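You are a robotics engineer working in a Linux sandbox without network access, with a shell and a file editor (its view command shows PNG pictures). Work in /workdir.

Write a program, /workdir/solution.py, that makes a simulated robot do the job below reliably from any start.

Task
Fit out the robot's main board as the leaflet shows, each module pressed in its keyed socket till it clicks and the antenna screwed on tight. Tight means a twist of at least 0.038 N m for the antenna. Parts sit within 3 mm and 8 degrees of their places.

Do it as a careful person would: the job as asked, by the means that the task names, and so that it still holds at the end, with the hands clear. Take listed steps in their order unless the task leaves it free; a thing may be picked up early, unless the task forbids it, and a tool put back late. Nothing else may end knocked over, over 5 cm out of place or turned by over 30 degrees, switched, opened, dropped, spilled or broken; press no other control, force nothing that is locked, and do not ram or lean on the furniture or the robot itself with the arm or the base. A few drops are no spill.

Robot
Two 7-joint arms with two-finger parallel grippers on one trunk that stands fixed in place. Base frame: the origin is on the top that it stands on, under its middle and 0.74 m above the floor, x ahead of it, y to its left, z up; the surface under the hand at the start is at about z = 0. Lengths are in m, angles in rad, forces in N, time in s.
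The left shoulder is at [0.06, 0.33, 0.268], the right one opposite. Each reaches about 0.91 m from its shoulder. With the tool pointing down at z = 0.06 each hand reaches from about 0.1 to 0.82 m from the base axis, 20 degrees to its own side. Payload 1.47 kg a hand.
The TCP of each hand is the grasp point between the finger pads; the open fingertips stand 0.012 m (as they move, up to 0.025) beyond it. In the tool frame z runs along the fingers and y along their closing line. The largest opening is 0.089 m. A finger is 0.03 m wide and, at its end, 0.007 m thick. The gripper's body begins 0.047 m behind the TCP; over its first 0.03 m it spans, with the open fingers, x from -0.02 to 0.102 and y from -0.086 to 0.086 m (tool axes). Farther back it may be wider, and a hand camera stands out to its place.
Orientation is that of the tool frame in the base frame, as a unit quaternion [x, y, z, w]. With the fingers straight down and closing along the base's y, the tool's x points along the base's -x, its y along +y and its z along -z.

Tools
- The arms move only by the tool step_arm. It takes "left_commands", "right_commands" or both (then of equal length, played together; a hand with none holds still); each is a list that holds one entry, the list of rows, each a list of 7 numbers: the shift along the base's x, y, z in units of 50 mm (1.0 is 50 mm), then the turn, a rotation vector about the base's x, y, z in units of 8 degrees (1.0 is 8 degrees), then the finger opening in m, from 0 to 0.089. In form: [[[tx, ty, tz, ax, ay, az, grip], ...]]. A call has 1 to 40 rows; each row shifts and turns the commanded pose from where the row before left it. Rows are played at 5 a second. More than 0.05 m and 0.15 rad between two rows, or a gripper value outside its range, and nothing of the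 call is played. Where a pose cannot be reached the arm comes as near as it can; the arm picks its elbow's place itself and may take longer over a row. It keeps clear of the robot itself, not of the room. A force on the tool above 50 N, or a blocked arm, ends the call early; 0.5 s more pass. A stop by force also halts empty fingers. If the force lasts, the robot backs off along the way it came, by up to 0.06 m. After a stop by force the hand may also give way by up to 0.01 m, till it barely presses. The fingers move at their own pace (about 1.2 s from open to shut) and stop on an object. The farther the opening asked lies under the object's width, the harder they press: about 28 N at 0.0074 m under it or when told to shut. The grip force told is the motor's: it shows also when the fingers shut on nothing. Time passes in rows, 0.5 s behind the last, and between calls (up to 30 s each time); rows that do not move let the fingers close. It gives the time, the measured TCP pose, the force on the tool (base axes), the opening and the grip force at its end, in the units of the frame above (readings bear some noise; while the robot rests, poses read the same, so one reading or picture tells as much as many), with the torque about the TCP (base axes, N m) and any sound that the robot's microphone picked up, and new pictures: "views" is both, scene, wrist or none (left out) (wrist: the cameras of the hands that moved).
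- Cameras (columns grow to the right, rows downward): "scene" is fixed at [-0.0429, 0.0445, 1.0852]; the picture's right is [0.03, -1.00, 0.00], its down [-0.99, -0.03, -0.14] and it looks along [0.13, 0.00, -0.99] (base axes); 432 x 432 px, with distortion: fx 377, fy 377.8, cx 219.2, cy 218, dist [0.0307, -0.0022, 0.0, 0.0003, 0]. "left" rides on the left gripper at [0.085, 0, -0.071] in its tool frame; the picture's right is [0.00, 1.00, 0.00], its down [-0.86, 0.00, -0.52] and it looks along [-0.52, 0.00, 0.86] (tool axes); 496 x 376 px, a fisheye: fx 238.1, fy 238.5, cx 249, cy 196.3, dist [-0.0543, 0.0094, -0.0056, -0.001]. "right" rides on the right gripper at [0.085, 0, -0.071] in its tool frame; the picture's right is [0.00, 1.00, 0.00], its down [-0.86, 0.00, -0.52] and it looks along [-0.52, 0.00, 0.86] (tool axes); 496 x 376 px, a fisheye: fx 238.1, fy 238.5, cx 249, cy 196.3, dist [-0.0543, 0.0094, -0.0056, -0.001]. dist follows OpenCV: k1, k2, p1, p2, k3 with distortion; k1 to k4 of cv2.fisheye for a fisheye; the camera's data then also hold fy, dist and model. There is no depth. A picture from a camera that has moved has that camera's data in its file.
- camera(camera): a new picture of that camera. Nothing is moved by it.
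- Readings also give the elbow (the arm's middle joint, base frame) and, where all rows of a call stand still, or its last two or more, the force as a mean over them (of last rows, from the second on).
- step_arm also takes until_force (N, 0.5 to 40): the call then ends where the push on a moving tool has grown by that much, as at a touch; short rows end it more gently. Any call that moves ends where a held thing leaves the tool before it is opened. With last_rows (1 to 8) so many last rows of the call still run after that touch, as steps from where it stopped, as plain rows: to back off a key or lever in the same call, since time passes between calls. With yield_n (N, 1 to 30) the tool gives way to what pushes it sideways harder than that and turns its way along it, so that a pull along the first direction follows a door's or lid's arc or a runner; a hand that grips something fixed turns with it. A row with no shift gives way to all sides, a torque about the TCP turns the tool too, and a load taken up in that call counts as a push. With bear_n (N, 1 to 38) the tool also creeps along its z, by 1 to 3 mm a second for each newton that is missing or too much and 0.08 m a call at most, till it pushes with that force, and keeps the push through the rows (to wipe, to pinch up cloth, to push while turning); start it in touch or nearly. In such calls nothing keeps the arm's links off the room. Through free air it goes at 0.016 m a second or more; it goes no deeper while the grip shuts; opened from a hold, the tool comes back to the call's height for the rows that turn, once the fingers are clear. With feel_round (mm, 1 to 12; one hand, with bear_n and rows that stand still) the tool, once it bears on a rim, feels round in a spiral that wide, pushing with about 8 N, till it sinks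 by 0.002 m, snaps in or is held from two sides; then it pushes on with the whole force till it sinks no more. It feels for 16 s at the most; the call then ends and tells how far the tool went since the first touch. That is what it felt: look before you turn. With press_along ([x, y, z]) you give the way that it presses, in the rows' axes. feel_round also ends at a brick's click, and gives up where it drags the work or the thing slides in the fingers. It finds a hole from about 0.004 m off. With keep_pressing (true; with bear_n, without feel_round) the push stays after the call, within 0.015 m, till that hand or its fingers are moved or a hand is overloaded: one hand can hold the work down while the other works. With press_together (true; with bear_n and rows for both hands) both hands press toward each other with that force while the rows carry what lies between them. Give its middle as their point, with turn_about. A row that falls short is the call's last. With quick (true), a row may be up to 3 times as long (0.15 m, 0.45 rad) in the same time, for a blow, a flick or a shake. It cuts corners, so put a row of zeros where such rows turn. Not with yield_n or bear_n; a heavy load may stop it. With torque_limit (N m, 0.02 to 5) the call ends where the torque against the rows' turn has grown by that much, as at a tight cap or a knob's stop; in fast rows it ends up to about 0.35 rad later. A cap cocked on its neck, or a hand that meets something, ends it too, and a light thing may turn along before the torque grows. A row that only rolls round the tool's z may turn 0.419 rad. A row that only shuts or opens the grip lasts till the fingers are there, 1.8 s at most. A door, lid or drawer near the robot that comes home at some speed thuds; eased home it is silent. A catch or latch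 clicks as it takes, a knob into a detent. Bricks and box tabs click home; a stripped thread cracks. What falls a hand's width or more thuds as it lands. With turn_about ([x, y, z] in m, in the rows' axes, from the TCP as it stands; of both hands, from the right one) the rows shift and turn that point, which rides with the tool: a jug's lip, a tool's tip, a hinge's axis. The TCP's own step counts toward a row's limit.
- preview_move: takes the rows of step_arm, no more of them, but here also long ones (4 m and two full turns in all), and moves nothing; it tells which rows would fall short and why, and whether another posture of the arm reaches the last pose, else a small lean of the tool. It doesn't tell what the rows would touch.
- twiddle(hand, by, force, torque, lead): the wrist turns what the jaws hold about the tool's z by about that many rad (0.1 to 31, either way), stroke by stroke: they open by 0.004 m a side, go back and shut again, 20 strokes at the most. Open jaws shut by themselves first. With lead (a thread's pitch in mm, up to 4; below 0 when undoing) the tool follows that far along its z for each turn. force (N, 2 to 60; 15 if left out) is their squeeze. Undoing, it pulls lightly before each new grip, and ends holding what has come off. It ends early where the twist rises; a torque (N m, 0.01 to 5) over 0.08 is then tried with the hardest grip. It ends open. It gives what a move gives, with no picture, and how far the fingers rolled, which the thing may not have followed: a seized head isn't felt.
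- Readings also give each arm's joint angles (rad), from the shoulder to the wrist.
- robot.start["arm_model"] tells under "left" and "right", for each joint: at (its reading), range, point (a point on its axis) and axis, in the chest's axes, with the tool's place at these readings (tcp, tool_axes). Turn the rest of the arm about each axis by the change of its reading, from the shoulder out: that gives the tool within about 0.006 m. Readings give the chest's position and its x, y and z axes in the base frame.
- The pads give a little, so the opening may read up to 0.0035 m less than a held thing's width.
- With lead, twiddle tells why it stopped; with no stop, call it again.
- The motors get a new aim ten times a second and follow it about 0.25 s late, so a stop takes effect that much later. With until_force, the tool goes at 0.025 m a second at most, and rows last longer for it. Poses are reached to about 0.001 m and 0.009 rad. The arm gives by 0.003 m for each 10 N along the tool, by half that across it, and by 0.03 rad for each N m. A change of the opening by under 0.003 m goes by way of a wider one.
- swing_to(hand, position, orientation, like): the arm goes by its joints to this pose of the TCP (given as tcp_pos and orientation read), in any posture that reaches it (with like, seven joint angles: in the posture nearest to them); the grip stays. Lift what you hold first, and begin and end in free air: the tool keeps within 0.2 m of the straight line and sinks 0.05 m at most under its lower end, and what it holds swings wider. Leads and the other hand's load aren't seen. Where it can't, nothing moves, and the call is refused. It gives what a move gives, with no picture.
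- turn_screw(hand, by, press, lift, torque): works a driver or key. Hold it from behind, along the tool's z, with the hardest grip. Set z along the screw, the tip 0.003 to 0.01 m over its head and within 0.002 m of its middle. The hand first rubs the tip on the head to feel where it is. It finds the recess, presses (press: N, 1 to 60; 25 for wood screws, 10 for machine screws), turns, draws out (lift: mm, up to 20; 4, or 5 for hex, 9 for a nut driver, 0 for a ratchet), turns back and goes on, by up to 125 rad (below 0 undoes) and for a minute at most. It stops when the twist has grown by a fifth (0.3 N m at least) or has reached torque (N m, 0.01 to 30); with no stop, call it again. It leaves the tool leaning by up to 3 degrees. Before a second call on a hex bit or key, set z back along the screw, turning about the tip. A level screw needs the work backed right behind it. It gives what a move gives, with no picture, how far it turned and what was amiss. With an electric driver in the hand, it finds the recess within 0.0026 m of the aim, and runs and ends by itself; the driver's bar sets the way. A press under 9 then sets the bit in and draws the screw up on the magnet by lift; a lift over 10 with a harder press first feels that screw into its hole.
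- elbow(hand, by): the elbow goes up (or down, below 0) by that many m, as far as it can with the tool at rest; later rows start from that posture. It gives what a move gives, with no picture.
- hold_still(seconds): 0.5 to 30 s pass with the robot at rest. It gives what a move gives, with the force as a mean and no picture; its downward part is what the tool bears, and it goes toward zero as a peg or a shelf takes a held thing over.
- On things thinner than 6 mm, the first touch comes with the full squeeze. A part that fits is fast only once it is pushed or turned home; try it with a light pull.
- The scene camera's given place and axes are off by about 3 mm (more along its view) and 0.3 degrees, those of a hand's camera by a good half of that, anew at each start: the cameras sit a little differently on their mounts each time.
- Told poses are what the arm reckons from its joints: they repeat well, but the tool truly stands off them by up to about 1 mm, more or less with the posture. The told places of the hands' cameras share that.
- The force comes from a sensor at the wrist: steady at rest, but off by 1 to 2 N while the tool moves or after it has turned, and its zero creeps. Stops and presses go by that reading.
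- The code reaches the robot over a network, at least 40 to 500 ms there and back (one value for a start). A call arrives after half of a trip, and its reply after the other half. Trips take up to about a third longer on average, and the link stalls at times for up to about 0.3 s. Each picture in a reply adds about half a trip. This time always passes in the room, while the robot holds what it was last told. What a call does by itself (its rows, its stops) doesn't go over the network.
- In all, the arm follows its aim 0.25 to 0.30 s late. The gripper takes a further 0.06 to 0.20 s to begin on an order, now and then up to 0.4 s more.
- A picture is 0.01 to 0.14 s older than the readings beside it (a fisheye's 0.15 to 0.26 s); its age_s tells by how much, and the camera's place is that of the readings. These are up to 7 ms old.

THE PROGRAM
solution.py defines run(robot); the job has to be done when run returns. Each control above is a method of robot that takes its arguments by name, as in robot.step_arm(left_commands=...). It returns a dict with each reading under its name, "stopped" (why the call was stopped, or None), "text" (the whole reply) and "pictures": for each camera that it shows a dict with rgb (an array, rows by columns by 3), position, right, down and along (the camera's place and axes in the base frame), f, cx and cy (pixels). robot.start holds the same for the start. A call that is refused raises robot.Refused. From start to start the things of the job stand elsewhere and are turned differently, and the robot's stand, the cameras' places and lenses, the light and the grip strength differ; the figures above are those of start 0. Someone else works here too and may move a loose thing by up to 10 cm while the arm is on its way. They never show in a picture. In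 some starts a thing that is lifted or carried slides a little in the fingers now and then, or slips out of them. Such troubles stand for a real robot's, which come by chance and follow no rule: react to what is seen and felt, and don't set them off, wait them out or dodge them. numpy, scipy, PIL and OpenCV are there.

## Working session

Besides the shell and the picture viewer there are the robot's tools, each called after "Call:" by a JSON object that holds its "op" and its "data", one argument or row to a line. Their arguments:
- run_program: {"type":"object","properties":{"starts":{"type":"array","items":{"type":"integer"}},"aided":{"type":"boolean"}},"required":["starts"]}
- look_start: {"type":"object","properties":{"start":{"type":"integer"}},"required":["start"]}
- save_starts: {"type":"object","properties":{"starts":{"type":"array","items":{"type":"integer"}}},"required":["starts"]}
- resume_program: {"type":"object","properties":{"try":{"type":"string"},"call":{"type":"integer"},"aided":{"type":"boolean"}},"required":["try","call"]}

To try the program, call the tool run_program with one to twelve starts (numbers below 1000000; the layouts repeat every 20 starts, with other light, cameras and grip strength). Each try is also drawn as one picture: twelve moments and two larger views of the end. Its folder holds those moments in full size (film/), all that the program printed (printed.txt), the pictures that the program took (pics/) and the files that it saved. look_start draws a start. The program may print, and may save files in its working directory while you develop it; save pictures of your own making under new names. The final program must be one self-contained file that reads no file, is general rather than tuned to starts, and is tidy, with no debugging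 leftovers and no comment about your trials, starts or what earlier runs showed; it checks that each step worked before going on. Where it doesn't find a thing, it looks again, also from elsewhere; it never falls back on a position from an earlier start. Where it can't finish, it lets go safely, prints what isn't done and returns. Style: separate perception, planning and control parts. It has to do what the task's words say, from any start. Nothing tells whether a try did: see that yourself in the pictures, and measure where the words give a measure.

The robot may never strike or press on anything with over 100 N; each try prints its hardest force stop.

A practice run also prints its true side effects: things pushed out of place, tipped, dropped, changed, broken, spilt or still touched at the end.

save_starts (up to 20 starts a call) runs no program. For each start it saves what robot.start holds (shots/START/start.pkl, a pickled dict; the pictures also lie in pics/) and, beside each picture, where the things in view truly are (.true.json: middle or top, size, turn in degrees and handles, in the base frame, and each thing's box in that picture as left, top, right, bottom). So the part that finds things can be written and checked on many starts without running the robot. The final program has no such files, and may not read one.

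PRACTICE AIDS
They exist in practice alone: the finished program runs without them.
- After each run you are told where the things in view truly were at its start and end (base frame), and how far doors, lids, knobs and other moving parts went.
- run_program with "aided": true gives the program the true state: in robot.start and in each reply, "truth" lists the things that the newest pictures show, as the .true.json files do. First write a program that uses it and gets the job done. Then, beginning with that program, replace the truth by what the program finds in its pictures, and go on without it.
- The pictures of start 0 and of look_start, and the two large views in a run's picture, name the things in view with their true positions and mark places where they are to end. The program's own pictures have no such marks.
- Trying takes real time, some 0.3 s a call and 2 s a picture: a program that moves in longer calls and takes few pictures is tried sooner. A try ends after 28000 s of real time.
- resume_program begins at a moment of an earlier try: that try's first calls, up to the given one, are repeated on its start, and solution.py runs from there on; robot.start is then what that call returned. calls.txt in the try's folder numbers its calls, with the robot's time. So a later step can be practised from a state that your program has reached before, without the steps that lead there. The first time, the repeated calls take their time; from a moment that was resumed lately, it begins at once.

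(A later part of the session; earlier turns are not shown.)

```bash
cd /workdir; ls; wc -l src/*.py
```

```text
__pycache__
build.py
camlib.py
collect.py
core.py
devlib.py
devlib2.py
devtruth.py
mont.py
pics
runs
scanviews.py
shots
solution.py
src
start0
t.py
t_ik.py
v
   18 src/00_head.py
  176 src/10_geometry.py
  327 src/20_models.py
   53 src/25_world.py
   35 src/30_camera.py
  183 src/50_motion_planning.py
  108 src/70_arm.py
   65 src/75_rig.py
  965 total
```

```bash
cd /workdir; cat src/00_head.py src/10_geometry.py src/20_models.py
```

```text
"""Fit out the main board: twelve modules pressed into their sockets, then the antenna screwed on.

The file has five parts: geometry, models (what the things look like), perception (where they
are), planning (how to get at them) and control (doing it, and checking that it is done).
Lengths are in metres and angles in radians, except in the model tables, which are in mm.
"""
import functools
import itertools
import math
import re
from dataclasses import dataclass, field

import cv2
import numpy as np
from scipy import ndimage
from scipy.spatial import ConvexHull

cv2.setNumThreads(1)
# ======================================================================================
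# Geometry
# ======================================================================================

MM = 1e-3
DEG = math.pi / 180
X, Y, Z = np.eye(3)
POINTING_DOWN = np.diag([-1.0, 1.0, -1.0])


def norm(v):
    return math.sqrt(v @ v)


def unit(v):
    v = np.asarray(v, float)
    return v / (np.linalg.norm(v, axis=-1, keepdims=True) + 1e-12)


def wrap(angle):
    return (angle + math.pi) % (2 * math.pi) - math.pi


def rotation(vector):
    return cv2.Rodrigues(np.asarray(vector, float))[0]


def rotation_vector(R):
    sine = np.array([R[2, 1] - R[1, 2], R[0, 2] - R[2, 0], R[1, 0] - R[0, 1]]) / 2
    angle = math.atan2(norm(sine), (np.trace(R) - 1) / 2)
    if angle > 3.0:
        return cv2.Rodrigues(R)[0].ravel()
    return unit(sine) * angle


def swing(a, b):
    """The shortest turn, as a rotation vector, that takes direction a to direction b."""
    axis = np.cross(a, b)
    if norm(axis) < 1e-9:
        return np.zeros(3) if a @ b > 0 else unit(np.cross(a, X if abs(a[0]) < 0.9 else Y)) * math.pi
    return unit(axis) * math.atan2(norm(axis), a @ b)


def angle_between(a, b):
    return math.acos(np.clip(unit(a) @ unit(b), -1, 1))


class Pose:
    """A rigid motion. Call it on points; chain poses with @."""

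    def __init__(self, R=None, p=(0, 0, 0)):
        self.R = np.eye(3) if R is None else np.asarray(R, float)
        self.p = np.asarray(p, float)

    @staticmethod
    def flat(x, y, yaw, z=0.0):
        return Pose(rotation(Z * yaw), (x, y, z))

    @staticmethod
    def from_reading(position, quaternion):
        q = unit(quaternion)
        return Pose(rotation(unit(q[:3]) * 2 * math.atan2(norm(q[:3]), q[3])), position)

    def __call__(self, points):
        return np.asarray(points) @ self.R.T + self.p

    def __matmul__(self, other):
        return Pose(self.R @ other.R, self(other.p))

    @property
    def inverse(self):
        return Pose(self.R.T, -self.p @ self.R)

    @property
    def yaw(self):
        return math.atan2(self.R[1, 0] - self.R[0, 1], self.R[0, 0] + self.R[1, 1])

    def shifted(self, shift):
        return Pose(self.R, self.p + shift)

    def turned(self, vector, about):
        R = rotation(vector)
        return Pose(R @ self.R, about + R @ (self.p - about))

    def angle_to(self, other):
        return norm(rotation_vector(other.R @ self.R.T))


def tool_rotation(yaw, lean=(0, 0, 0)):
    """The tool turned by yaw about the vertical, then leant by a level rotation vector."""
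    return rotation(lean) @ rotation(Z * yaw) @ POINTING_DOWN


def yaw_and_lean(R):
    lean = swing(-Z, R[:, 2])
    return Pose(rotation(-lean) @ R @ POINTING_DOWN).yaw, lean


class Block:
    """An obstacle: a box whose edges along its z are rounded, up to a full cylinder."""

    def __init__(self, pose, half, rounding=0.0):
        self.pose, self.half, self.rounding = pose, np.asarray(half, float), rounding

    @staticmethod
    def between(low, high, rounding=0.0):
        low, high = np.array(low) * MM, np.array(high) * MM
        return Block(Pose(p=(low + high) / 2), (high - low) / 2, rounding * MM)

    @staticmethod
    def rod(a, b, radius):
        a, b = np.asarray(a, float), np.asarray(b, float)
        pose = Pose(rotation(swing(Z, unit(b - a))), (a + b) / 2)
        return Block(pose, (radius, radius, norm(b - a) / 2), radius)

    def placed(self, pose):
        return Block(pose @ self.pose, self.half, self.rounding)


class Obstacles:
    """Many blocks, stacked so that distances to all of them come at once."""

    def __init__(self, blocks):
        self.blocks = list(blocks)
        self.R = np.array([block.pose.R for block in self.blocks])
        self.p = np.array([block.pose.p for block in self.blocks])[:, None]
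        self.half = np.array([block.half for block in self.blocks])[:, None]
        self.rounding = np.array([block.rounding for block in self.blocks])[:, None]

    def distances(self, points, which=slice(None)):
        """Signed distances, by block and point."""
        over = np.abs((np.reshape(points, (-1, 3)) - self.p[which]) @ self.R[which]) - self.half[which]
        rounding = self.rounding[which]
        x, y, z = over[..., 0] + rounding, over[..., 1] + rounding, over[..., 2]
        side = np.hypot(np.maximum(x, 0), np.maximum(y, 0)) + np.minimum(np.maximum(x, y), 0) - rounding
        return np.hypot(np.maximum(side, 0), np.maximum(z, 0)) + np.minimum(np.maximum(side, z), 0)


class Body:
    """A moving body in collision checks: groups of small spheres, each (centres, radius)."""

    def __init__(self, groups):
        self.groups = [(np.reshape(points, (-1, 3)), radius) for points, radius in groups]
        self.middles = np.array([points.mean(axis=0) for points, _ in self.groups])
        self.reaches = np.array([np.linalg.norm(points - middle, axis=1).max() + radius
                                 for (points, radius), middle in zip(self.groups, self.middles)])

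    @staticmethod
    def box(low, high, spacing, radius=0.0):
        """Spheres on the surface of a box given in mm."""
        low, high = np.array(low, float) + radius, np.array(high, float) - radius
        axes = [np.linspace(a, b, math.ceil(abs(b - a) / spacing) + 1) for a, b in zip(low, high)]
        points = np.array(list(itertools.product(*axes)))
        outer = (np.isclose(points, low) | np.isclose(points, high)).any(axis=1)
        return Body([(points[outer] * MM, radius * MM)])

    def __add__(self, other):
        return Body(self.groups + other.groups)

    def placed(self, pose):
        return Body([(pose(points), radius) for points, radius in self.groups])

    def clearance(self, obstacles, pose=Pose(), enough=0.05, hopeless=-np.inf):
        """The smallest gap to any obstacle, capped at `enough`. Gives up once it is under `hopeless`."""
        bounds = obstacles.distances(pose(self.middles)) - self.reaches
        gap = enough
        for group in np.argsort(bounds.min(axis=0)):
            near = np.flatnonzero(bounds[:, group] < gap)
            if not len(near) or gap < hopeless:
                break
            points, radius = self.groups[group]
            gap = min(gap, float(obstacles.distances(pose(points), near).min()) - radius)
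        return gap

    def clears(self, obstacles, pose, gap):
        return self.clearance(obstacles, pose, gap, gap) >= gap
# ======================================================================================
# Models: the shapes of the modules, the bench, the leaflet and the hand
# ======================================================================================

(MAT, WOOD, FOAM, BOARD, PAPER, WHITE, BLACK, GREEN, LIME, ORANGE, PURPLE, RED, BLUE, METAL, FINS,
 GOLD, FINGER, UNKNOWN) = range(18)


def rectangle(width, length, cut=0.0, at=(0, 0)):
    """A counter-clockwise outline; `cut` takes off the (+x, +y) corner, which is the key."""
    x, y = width / 2, length / 2
    corner = [(x, y - cut), (x - cut, y)] if cut else [(x, y)]
    return np.array([(-x, -y), (x, -y), *corner, (-x, y)]) + at


def disc(radius, sides=24, at=(0, 0), arc=None):
    angles = np.linspace(*arc, sides) if arc else np.arange(sides) * 2 * math.pi / sides
    return radius * np.c_[np.cos(angles), np.sin(angles)] + at


def grown(outline, by):
    """The outline with every side moved outward by the same distance."""
    along = unit(np.roll(outline, -1, axis=0) - outline)
    out = np.c_[along[:, 1], -along[:, 0]]
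    before = np.roll(out, 1, axis=0)
    return outline + by * (out + before) / (1 + (out * before).sum(axis=1, keepdims=True))


class Prism:
    """A convex outline drawn out from z = low to high (mm), with the colour of its faces."""

    def __init__(self, outline, low, high, colour, top=None, pose=None):
        outline, count = np.array(outline, float), len(outline)
        self.corners = (pose or Pose())(np.vstack([np.c_[outline, [z] * count] for z in (low, high)]) * MM)
        ring = list(range(count))
        self.faces = [[i, (i + 1) % count, (i + 1) % count + count, i + count] for i in ring]
        self.faces += [ring[::-1], [i + count for i in ring]]
        self.colours = np.array([colour] * (count + 1) + [colour if top is None else top])
        a, b, c = (self.corners[[face[i] for face in self.faces]] for i in range(3))
        self.normals = unit(np.cross(b - a, c - b) / MM ** 2)
        self.offsets = (self.normals * a).sum(axis=1)
        self.middle = self.corners.mean(axis=0)
        self.reach = np.linalg.norm(self.corners - self.middle, axis=1).max()
        self.edges = [(i, (i + 1) % count, i, count) for i in ring]
        self.edges += [(i + count, (i + 1) % count + count, i, count + 1) for i in ring]
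        self.edges += [(i, i + count, i, (i - 1) % count) for i in ring]

    def holds(self, points):
        return (points @ self.normals.T < self.offsets).all(axis=1)

    def cast(self, origin, rays):
        """For each ray the distance at which it enters (inf if it misses) and the face there."""
        slopes = rays @ self.normals.T
        slopes[slopes == 0] = 1e-12
        reached = (self.offsets - self.normals @ origin) / slopes
        entering = np.where(slopes < 0, reached, -np.inf)
        face = entering.argmax(axis=1)
        depth = entering[np.arange(len(rays)), face]
        hit = (depth > 0) & (depth < np.where(slopes > 0, reached, np.inf).min(axis=1))
        return np.where(hit, depth, np.inf), face


def rays_near(origin, rays, middle, reach):
    """The indices of the rays that pass through a sphere."""
    way = middle - origin
    if norm(way) <= reach:
        return np.arange(len(rays))
    return np.flatnonzero(rays @ way > math.sqrt(way @ way - reach ** 2))


class Shape:
    """A rigid thing made of prisms."""

    def __init__(self, prisms):
        self.prisms = prisms
        self.corners = np.vstack([prism.corners for prism in prisms])
        self.middle = (self.corners.min(axis=0) + self.corners.max(axis=0)) / 2
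        self.reach = np.linalg.norm(self.corners - self.middle, axis=1).max()

    def cast(self, origin, rays):
        """Depth, colour and face normal where each ray first meets the shape."""
        depth, colour, normal = np.full(len(rays), np.inf), np.full(len(rays), UNKNOWN), np.zeros((len(rays), 3))
        near = rays_near(origin, rays, self.middle, self.reach)
        near_rays = rays[near]
        for prism in self.prisms if len(near) else ():
            chosen = rays_near(origin, near_rays, prism.middle, prism.reach)
            if len(chosen):
                found, face = prism.cast(origin, near_rays[chosen])
                first = found < depth[near[chosen]]
                chosen, face = near[chosen[first]], face[first]
                depth[chosen], colour[chosen], normal[chosen] = found[first], prism.colours[face], prism.normals[face]
        return depth, colour, normal

    def edges(self):
        """Both ends of every edge, and the normals of the two faces that meet in it."""
        return np.array([(p.corners[a], p.corners[b], p.normals[f], p.normals[g])
                         for p in self.prisms for a, b, f, g in p.edges])

    @functools.lru_cache(maxsize=None)
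    def skin(self, spacing):
        """Points spread evenly on the outside: places, normals, colours and the area of each."""
        found = []
        for prism in self.prisms:
            for face, normal, colour in zip(prism.faces, prism.normals, prism.colours):
                corners = prism.corners[face]
                axes = np.array([unit(corners[1] - corners[0]), unit(np.cross(normal, corners[1] - corners[0]))])
                flat = (corners - corners[0]) @ axes.T
                low, size = flat.min(axis=0), np.ptp(flat, axis=0)
                counts = np.maximum(1, np.round(size / spacing)).astype(int)
                cells = (np.indices(counts).reshape(2, -1).T + 0.5) / counts
                points = corners[0] + (low + cells * size) @ axes
                keep = prism.holds(points - 0.01 * MM * normal)
                for other in self.prisms:
                    keep &= ~other.holds(points + 0.1 * MM * normal)
                found += [(*point, *normal, colour, np.prod(size / counts)) for point in points[keep]]
        found = np.array(found)
        return found[:, :3], found[:, 3:6], found[:, 6].astype(int), found[:, 7]


def socket_walls(plug, at, low, high):
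    inner, outer = grown(plug, 0.3) + at, grown(plug, 2.8) + at
    walls = [Prism([inner[i - 1], outer[i - 1], outer[i], inner[i]], low, high, WHITE) for i in range(len(plug))]
    return walls + [Prism(inner, low, low + 1, BLACK)]


@dataclass(eq=False)
class Grip:
    """A box (mm) in the thing's frame, turned by `turn`, that the pads can squeeze along `axis`."""
    axis: int
    low: tuple
    high: tuple
    turn: float = 0.0
    seats: bool = True


@dataclass(eq=False)
class Kind:
    """A kind of thing to fit. Its origin is the middle of its plug's underside, z is up."""
    name: str
    shape: Shape
    blocks: list
    grips: list
    seats: list
    marks: tuple
    reversible: bool = False

    def body(self):
        return Body([(np.vstack([self.shape.skin(5 * MM)[0], self.hull]), 0.0)])

    def hull(self):
        return self.shape.corners[ConvexHull(self.shape.corners).vertices]

    def centre_of_mass(self):
        points, normals, _, areas = self.shape.skin(2 * MM)
        volumes = ((points - self.shape.middle) * normals).sum(axis=1) * areas
        return self.shape.middle + 0.75 * volumes @ (points - self.shape.middle) / volumes.sum()

    def rests(self):
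        """For each way it can lie still on a flat top, the direction in its frame that is down."""
        hull, downs = ConvexHull(self.hull), [-Z]
        for *normal, offset in hull.equations:
            normal = np.array(normal)
            foot = self.centre_of_mass - (normal @ self.centre_of_mass + offset) * normal
            supported = (hull.equations[:, :3] @ foot + hull.equations[:, 3] < 1e-6).all()
            if supported and all(angle_between(normal, down) > 4 * DEG for down in downs):
                downs.append(normal)
        return downs

    def resting(self, down, x, y, yaw):
        """Its pose on the mat with that direction down and its middle over (x, y)."""
        R = rotation(Z * yaw) @ rotation(swing(down, -Z))
        middle = R @ self.shape.middle
        return Pose(R, (x - middle[0], y - middle[1], -(self.hull @ R[2]).min()))


PLUG_LENGTH = 6 * MM
GYRO_PLUG = rectangle(8, 16, 4)
LONG_PLUG, SHORT_PLUG = rectangle(4, 36), rectangle(4, 24)
RELAY_PLUG = rectangle(16, 12, 5)
FUSE_PLUG = rectangle(24, 2.2)
CAPACITOR_PLUG = rectangle(14, 14, 5)
DRIVER_PLUG = rectangle(6, 30, 3)
RADIO_PLUG = rectangle(14, 18, 5)

GYRO = Kind(
    'gyro module',
    Shape([Prism(GYRO_PLUG, 0, 6, WHITE), Prism(rectangle(16, 22, 3.5), 6, 14, WHITE),
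           Prism(rectangle(16, 22, 3.5), 14, 15.6, PURPLE), Prism(rectangle(4, 4), 15.6, 16.2, BLACK)]),
    blocks=[Block.between((-8, -11, 0), (8, 11, 16.2))],
    grips=[Grip(0, (-8, -11, 6), (8, 7.5, 15.6)), Grip(1, (-8, -11, 6), (4.5, 11, 15.6)),
           Grip(2, (-4, -8, 0), (4, 8, 16), seats=False)],
    seats=[(0, 4, 27)], marks=(PURPLE, WHITE))

PROCESSOR = Kind(
    'processor board',
    Shape([Prism(LONG_PLUG + (-18, 0), 0, 6, BLACK), Prism(SHORT_PLUG + (18, 0), 0, 6, BLACK),
           Prism(rectangle(8, 40, at=(-18, 0)), 6, 18, BLACK), Prism(rectangle(8, 28, at=(18, 0)), 6, 18, BLACK),
           Prism(rectangle(46, 60), 18, 20, RED), *socket_walls(RADIO_PLUG, (0, 8), 19.1, 26),
           Prism(rectangle(12, 12, at=(-6, -19)), 20, 21.5, BLACK),
           Prism(rectangle(8, 5, at=(12, -27)), 20, 23, METAL)]),
    blocks=[Block.between((-23, -30, 18), (23, 30, 26)), Block.between((-22, -20, 0), (22, 20, 18))],
    grips=[Grip(0, (-23, -30, 18), (23, 30, 20)), Grip(1, (-23, -30, 18), (23, 30, 20))],
    seats=[(0, 4, 27)], marks=(RED,))

RELAY = Kind(
    'relay',
    Shape([Prism(RELAY_PLUG, 0, 6, BLACK), Prism(rectangle(22, 18, 4), 6, 28, ORANGE)]),
    blocks=[Block.between((-11, -9, 0), (11, 9, 28))],
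    grips=[Grip(0, (-11, -9, 6), (11, 5, 28)), Grip(1, (-11, -9, 6), (7, 9, 28)),
           Grip(2, (-8, -6, 0), (8, 6, 28), seats=False)],
    seats=[(36, -58, 27)], marks=(ORANGE,))

FUSE = Kind(
    'fuse',
    Shape([Prism(rectangle(8.5, 2.2, at=(x, 0)), 0, 6, METAL) for x in (-7.75, 7.75)]
          + [Prism(rectangle(7, 2.2), 0, 6, LIME), Prism(rectangle(29, 8), 6, 25, LIME),
             Prism(rectangle(25, 6), 25, 28, LIME)]),
    blocks=[Block.between((-14.5, -4, 0), (14.5, 4, 28))],
    grips=[Grip(1, (-14.5, -4, 6), (14.5, 4, 25)), Grip(0, (-14.5, -4, 6), (14.5, 4, 25), seats=False)],
    seats=[(-36, -60, 27), (0, -60, 27)], marks=(LIME,), reversible=True)

CAPACITOR = Kind(
    'capacitor',
    Shape([Prism(CAPACITOR_PLUG, 0, 6, BLACK), Prism(rectangle(24, 24, 5), 6, 9, BLACK),
           Prism(disc(11.3), 9, 45.8, BLUE), Prism(disc(9), 45.8, 46, METAL),
           Prism(disc(11.5, 4, arc=(27 * DEG, 63 * DEG)), 10, 44, WHITE)]),
    blocks=[Block.between((-12, -12, 0), (12, 12, 9)), Block.between((-11.5, -11.5, 9), (11.5, 11.5, 46), 11.5)],
    grips=[Grip(0, (-11.3, -1, 9), (11.3, 1, 46), turn=angle * DEG) for angle in range(0, 180, 30)],
    seats=[(-24, 64, 27), (24, 64, 27)], marks=(BLUE,))

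DRIVER = Kind(
    'driver card',
    Shape([Prism(DRIVER_PLUG, 0, 6, WHITE), Prism(rectangle(11, 40), 6, 10.5, WHITE),
           Prism(rectangle(1.6, 40, at=(-4.2, 0)), 10.5, 41.6, GREEN),
           Prism(rectangle(8.9, 38, at=(1.05, 0)), 12, 41.5, FINS)]
          + [Prism(rectangle(1, 6, at=(-5.5, y)), z - 2.5, z + 2.5, BLACK) for y in (-12, 0, 12) for z in (21, 33)]),
    blocks=[Block.between((-6, -20, 0), (5.5, 20, 41.6))],
    grips=[Grip(0, (-5.7, -19, 12), (5.5, 19, 41.5)), Grip(1, (-5, -20, 12), (5.5, 20, 41.5), seats=False)],
    seats=[(x, y, 27) for x in (-64, 64) for y in (25, -25)], marks=(GREEN, FINS))

RADIO = Kind(
    'radio module',
    Shape([Prism(RADIO_PLUG, 0, 6, BLACK), Prism(rectangle(22, 28, 4), 6, 9, GREEN),
           Prism(rectangle(21, 27, 4), 9, 18, METAL), Prism(disc(3, 12), 18, 26, GOLD)]),
    blocks=[Block.between((-11, -14, 0), (11, 14, 18)), Block.between((-3.5, -3.5, 18), (3.5, 3.5, 26), 3.5)],
    grips=[Grip(0, (-11, -14, 6), (11, 10, 18)), Grip(1, (-11, -14, 6), (7, 14, 18))],
    seats=[(0, 12, 47)], marks=(METAL, GREEN, GOLD))

ANTENNA = Kind(
    'antenna',
    Shape([Prism(disc(6.5, 16), 0, 14, BLACK), Prism(disc(4.3, 12), 14, 35, BLACK),
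           Prism(disc(3.7, 12), 35, 55, BLACK)]),
    blocks=[Block.between((-6.5, -6.5, 0), (6.5, 6.5, 55), 6.5)],
    grips=[Grip(0, (-6.5, -1, 0), (6.5, 1, 14), turn=angle * DEG) for angle in range(0, 180, 30)],
    seats=[(0, 12, 67)], marks=(BLACK,))

# The leaflet's order of work.
MODULES = (GYRO, PROCESSOR, RELAY, FUSE, CAPACITOR, DRIVER, RADIO)

# The bench is the main board on its base plate with a tray on either side. Its frame has the
# origin on the mat under the board's middle, y toward the capacitor sockets.
ANTENNA_PIN = np.array([299, -28, 11]) * MM
SOCKETS = ([(LONG_PLUG, (-18, 4)), (SHORT_PLUG, (18, 4))]
           + [(plug, seat[:2]) for plug, kind in ((GYRO_PLUG, GYRO), (RELAY_PLUG, RELAY), (FUSE_PLUG, FUSE),
                                                  (CAPACITOR_PLUG, CAPACITOR), (DRIVER_PLUG, DRIVER))
              for seat in kind.seats])
PLATES = Shape([Prism(rectangle(200, 200), 0, 8, WOOD), Prism(disc(90, 36, arc=(-60 * DEG, 240 * DEG)), 24, 26, BOARD)]
               + [Prism(rectangle(200, 160, at=(x, 0)), 0, 4, WOOD) for x in (-235, 235)]
               + [Prism(rectangle(176, 136, at=(x, 0)), 4, 10, FOAM) for x in (-235, 235)])
SOCKET_RIMS = Shape([wall for plug, at in SOCKETS for wall in socket_walls(plug, at, 26, 33)])
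BENCH_BLOCKS = ([Block.between((-100, -100, -10), (100, 100, 8)), Block.between((-90, -90, 0), (90, 90, 27), 90)]
                + [Block.between((x - 100, -80, -10), (x + 100, 80, 4)) for x in (-235, 235)]
                + [Block.between((x - 88, -68, -10), (x + 88, 68, 10)) for x in (-235, 235)]
                + [Block.between((*(plug.min(axis=0) + at - 3), 20), (*(plug.max(axis=0) + at + 3), 33))
                   for plug, at in SOCKETS])

# The leaflet leans back on a stand. Its origin is the middle of its foot edge, y points behind it.
LEAFLET_HEIGHT = 0.27
LEAFLET_SLOPE = Pose(rotation(X * 55 * DEG))
LEAFLET = Shape([Prism(rectangle(420, 322, at=(0, 161)), -3, 0, PAPER, pose=LEAFLET_SLOPE)])
LEAFLET_BLOCK = Block.between((-214, -3, -200), (214, 328, 4)).placed(LEAFLET_SLOPE)

# The table top and the robot's own fixed parts: the camera pole and the feet of the two arms.
TABLE_BLOCK = Block.between((-2000, -2000, -100), (2000, 2000, 0))
POLE_BLOCKS = [Block.between((-52, -52, 0), (52, 52, 60), 52), Block.between((-36, -36, 0), (36, 36, 100), 36),
               Block.between((-115, -32, 80), (82, 32, 135)), Block.between((-20, -20, 0), (20, 20, 1000), 20)]
ARM_FOOT_BLOCKS = [Block.between((-66, -66, 0), (66, 66, 14), 66), Block.between((-53, -53, 0), (53, 53, 330), 53),
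                   Block.between((-92, -35, 0), (0, 35, 65))]

# The hand, in the tool frame.
WIDEST_OPENING = 0.089
PAD_HALF_WIDTH = 15 * MM
PAD_LENGTH = 34 * MM
CAMERA_TILT = 31.15 * DEG
CAMERA_MOUNT = Pose(rotation(-Y * CAMERA_TILT) @ rotation(Z * 90 * DEG), (0.085, 0, -0.071))
PALM = (Body.box((-22, -55, -110), (32, 55, -46), 14, 9)
        + Body.box((-40, -50, -152), (40, 50, -100), 20, 14)
        + Body.box((-59, -22, -120), (-25, 22, -80), 14, 8)
        + Body.box((-20, -15, -15), (20, 15, 15), 9, 6).placed(Pose(rotation(-Y * CAMERA_TILT), (0.0905, 0, -0.082)))
        + Body([([(x * MM, 0, (x / 2 - 135) * MM) for x in range(30, 90, 12)], 14 * MM),
                ([(0, 0, -z * MM) for z in range(165, 280, 22)], 50 * MM)]))


def fingertip(opening):
    """How far beyond the TCP the fingertips stand: the fingers swing on an arc."""
    return -0.0299 + math.sqrt(0.055 ** 2 - (opening / 2 - 0.009) ** 2)


@functools.lru_cache(maxsize=None)
def hand_body_mm(opening):
    gap, tip = opening / 2, fingertip(opening * MM) / MM
    finger = (Body.box((-15, gap, tip - 12), (15, gap + 7, tip), 4)
              + Body.box((-15, gap, tip - 38), (15, gap + 7, tip - 12), 6)
              + Body.box((-9, gap + 4, tip - 40), (9, gap + 14, tip - 11), 6, 2)
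              + Body.box((-16, gap + 2, tip - 54), (16, gap + 24, tip - 36), 8, 5)
              + Body.box((-13, gap + 14, tip - 68), (13, gap + 36, tip - 48), 8, 5)
              + Body.box((-11, gap + 30, tip - 95), (11, min(gap + 52, 88), tip - 62), 10, 6))
    return finger + finger.placed(Pose(rotation(Z * math.pi))) + PALM


def hand_body(opening):
    return hand_body_mm(round(opening / MM))
```

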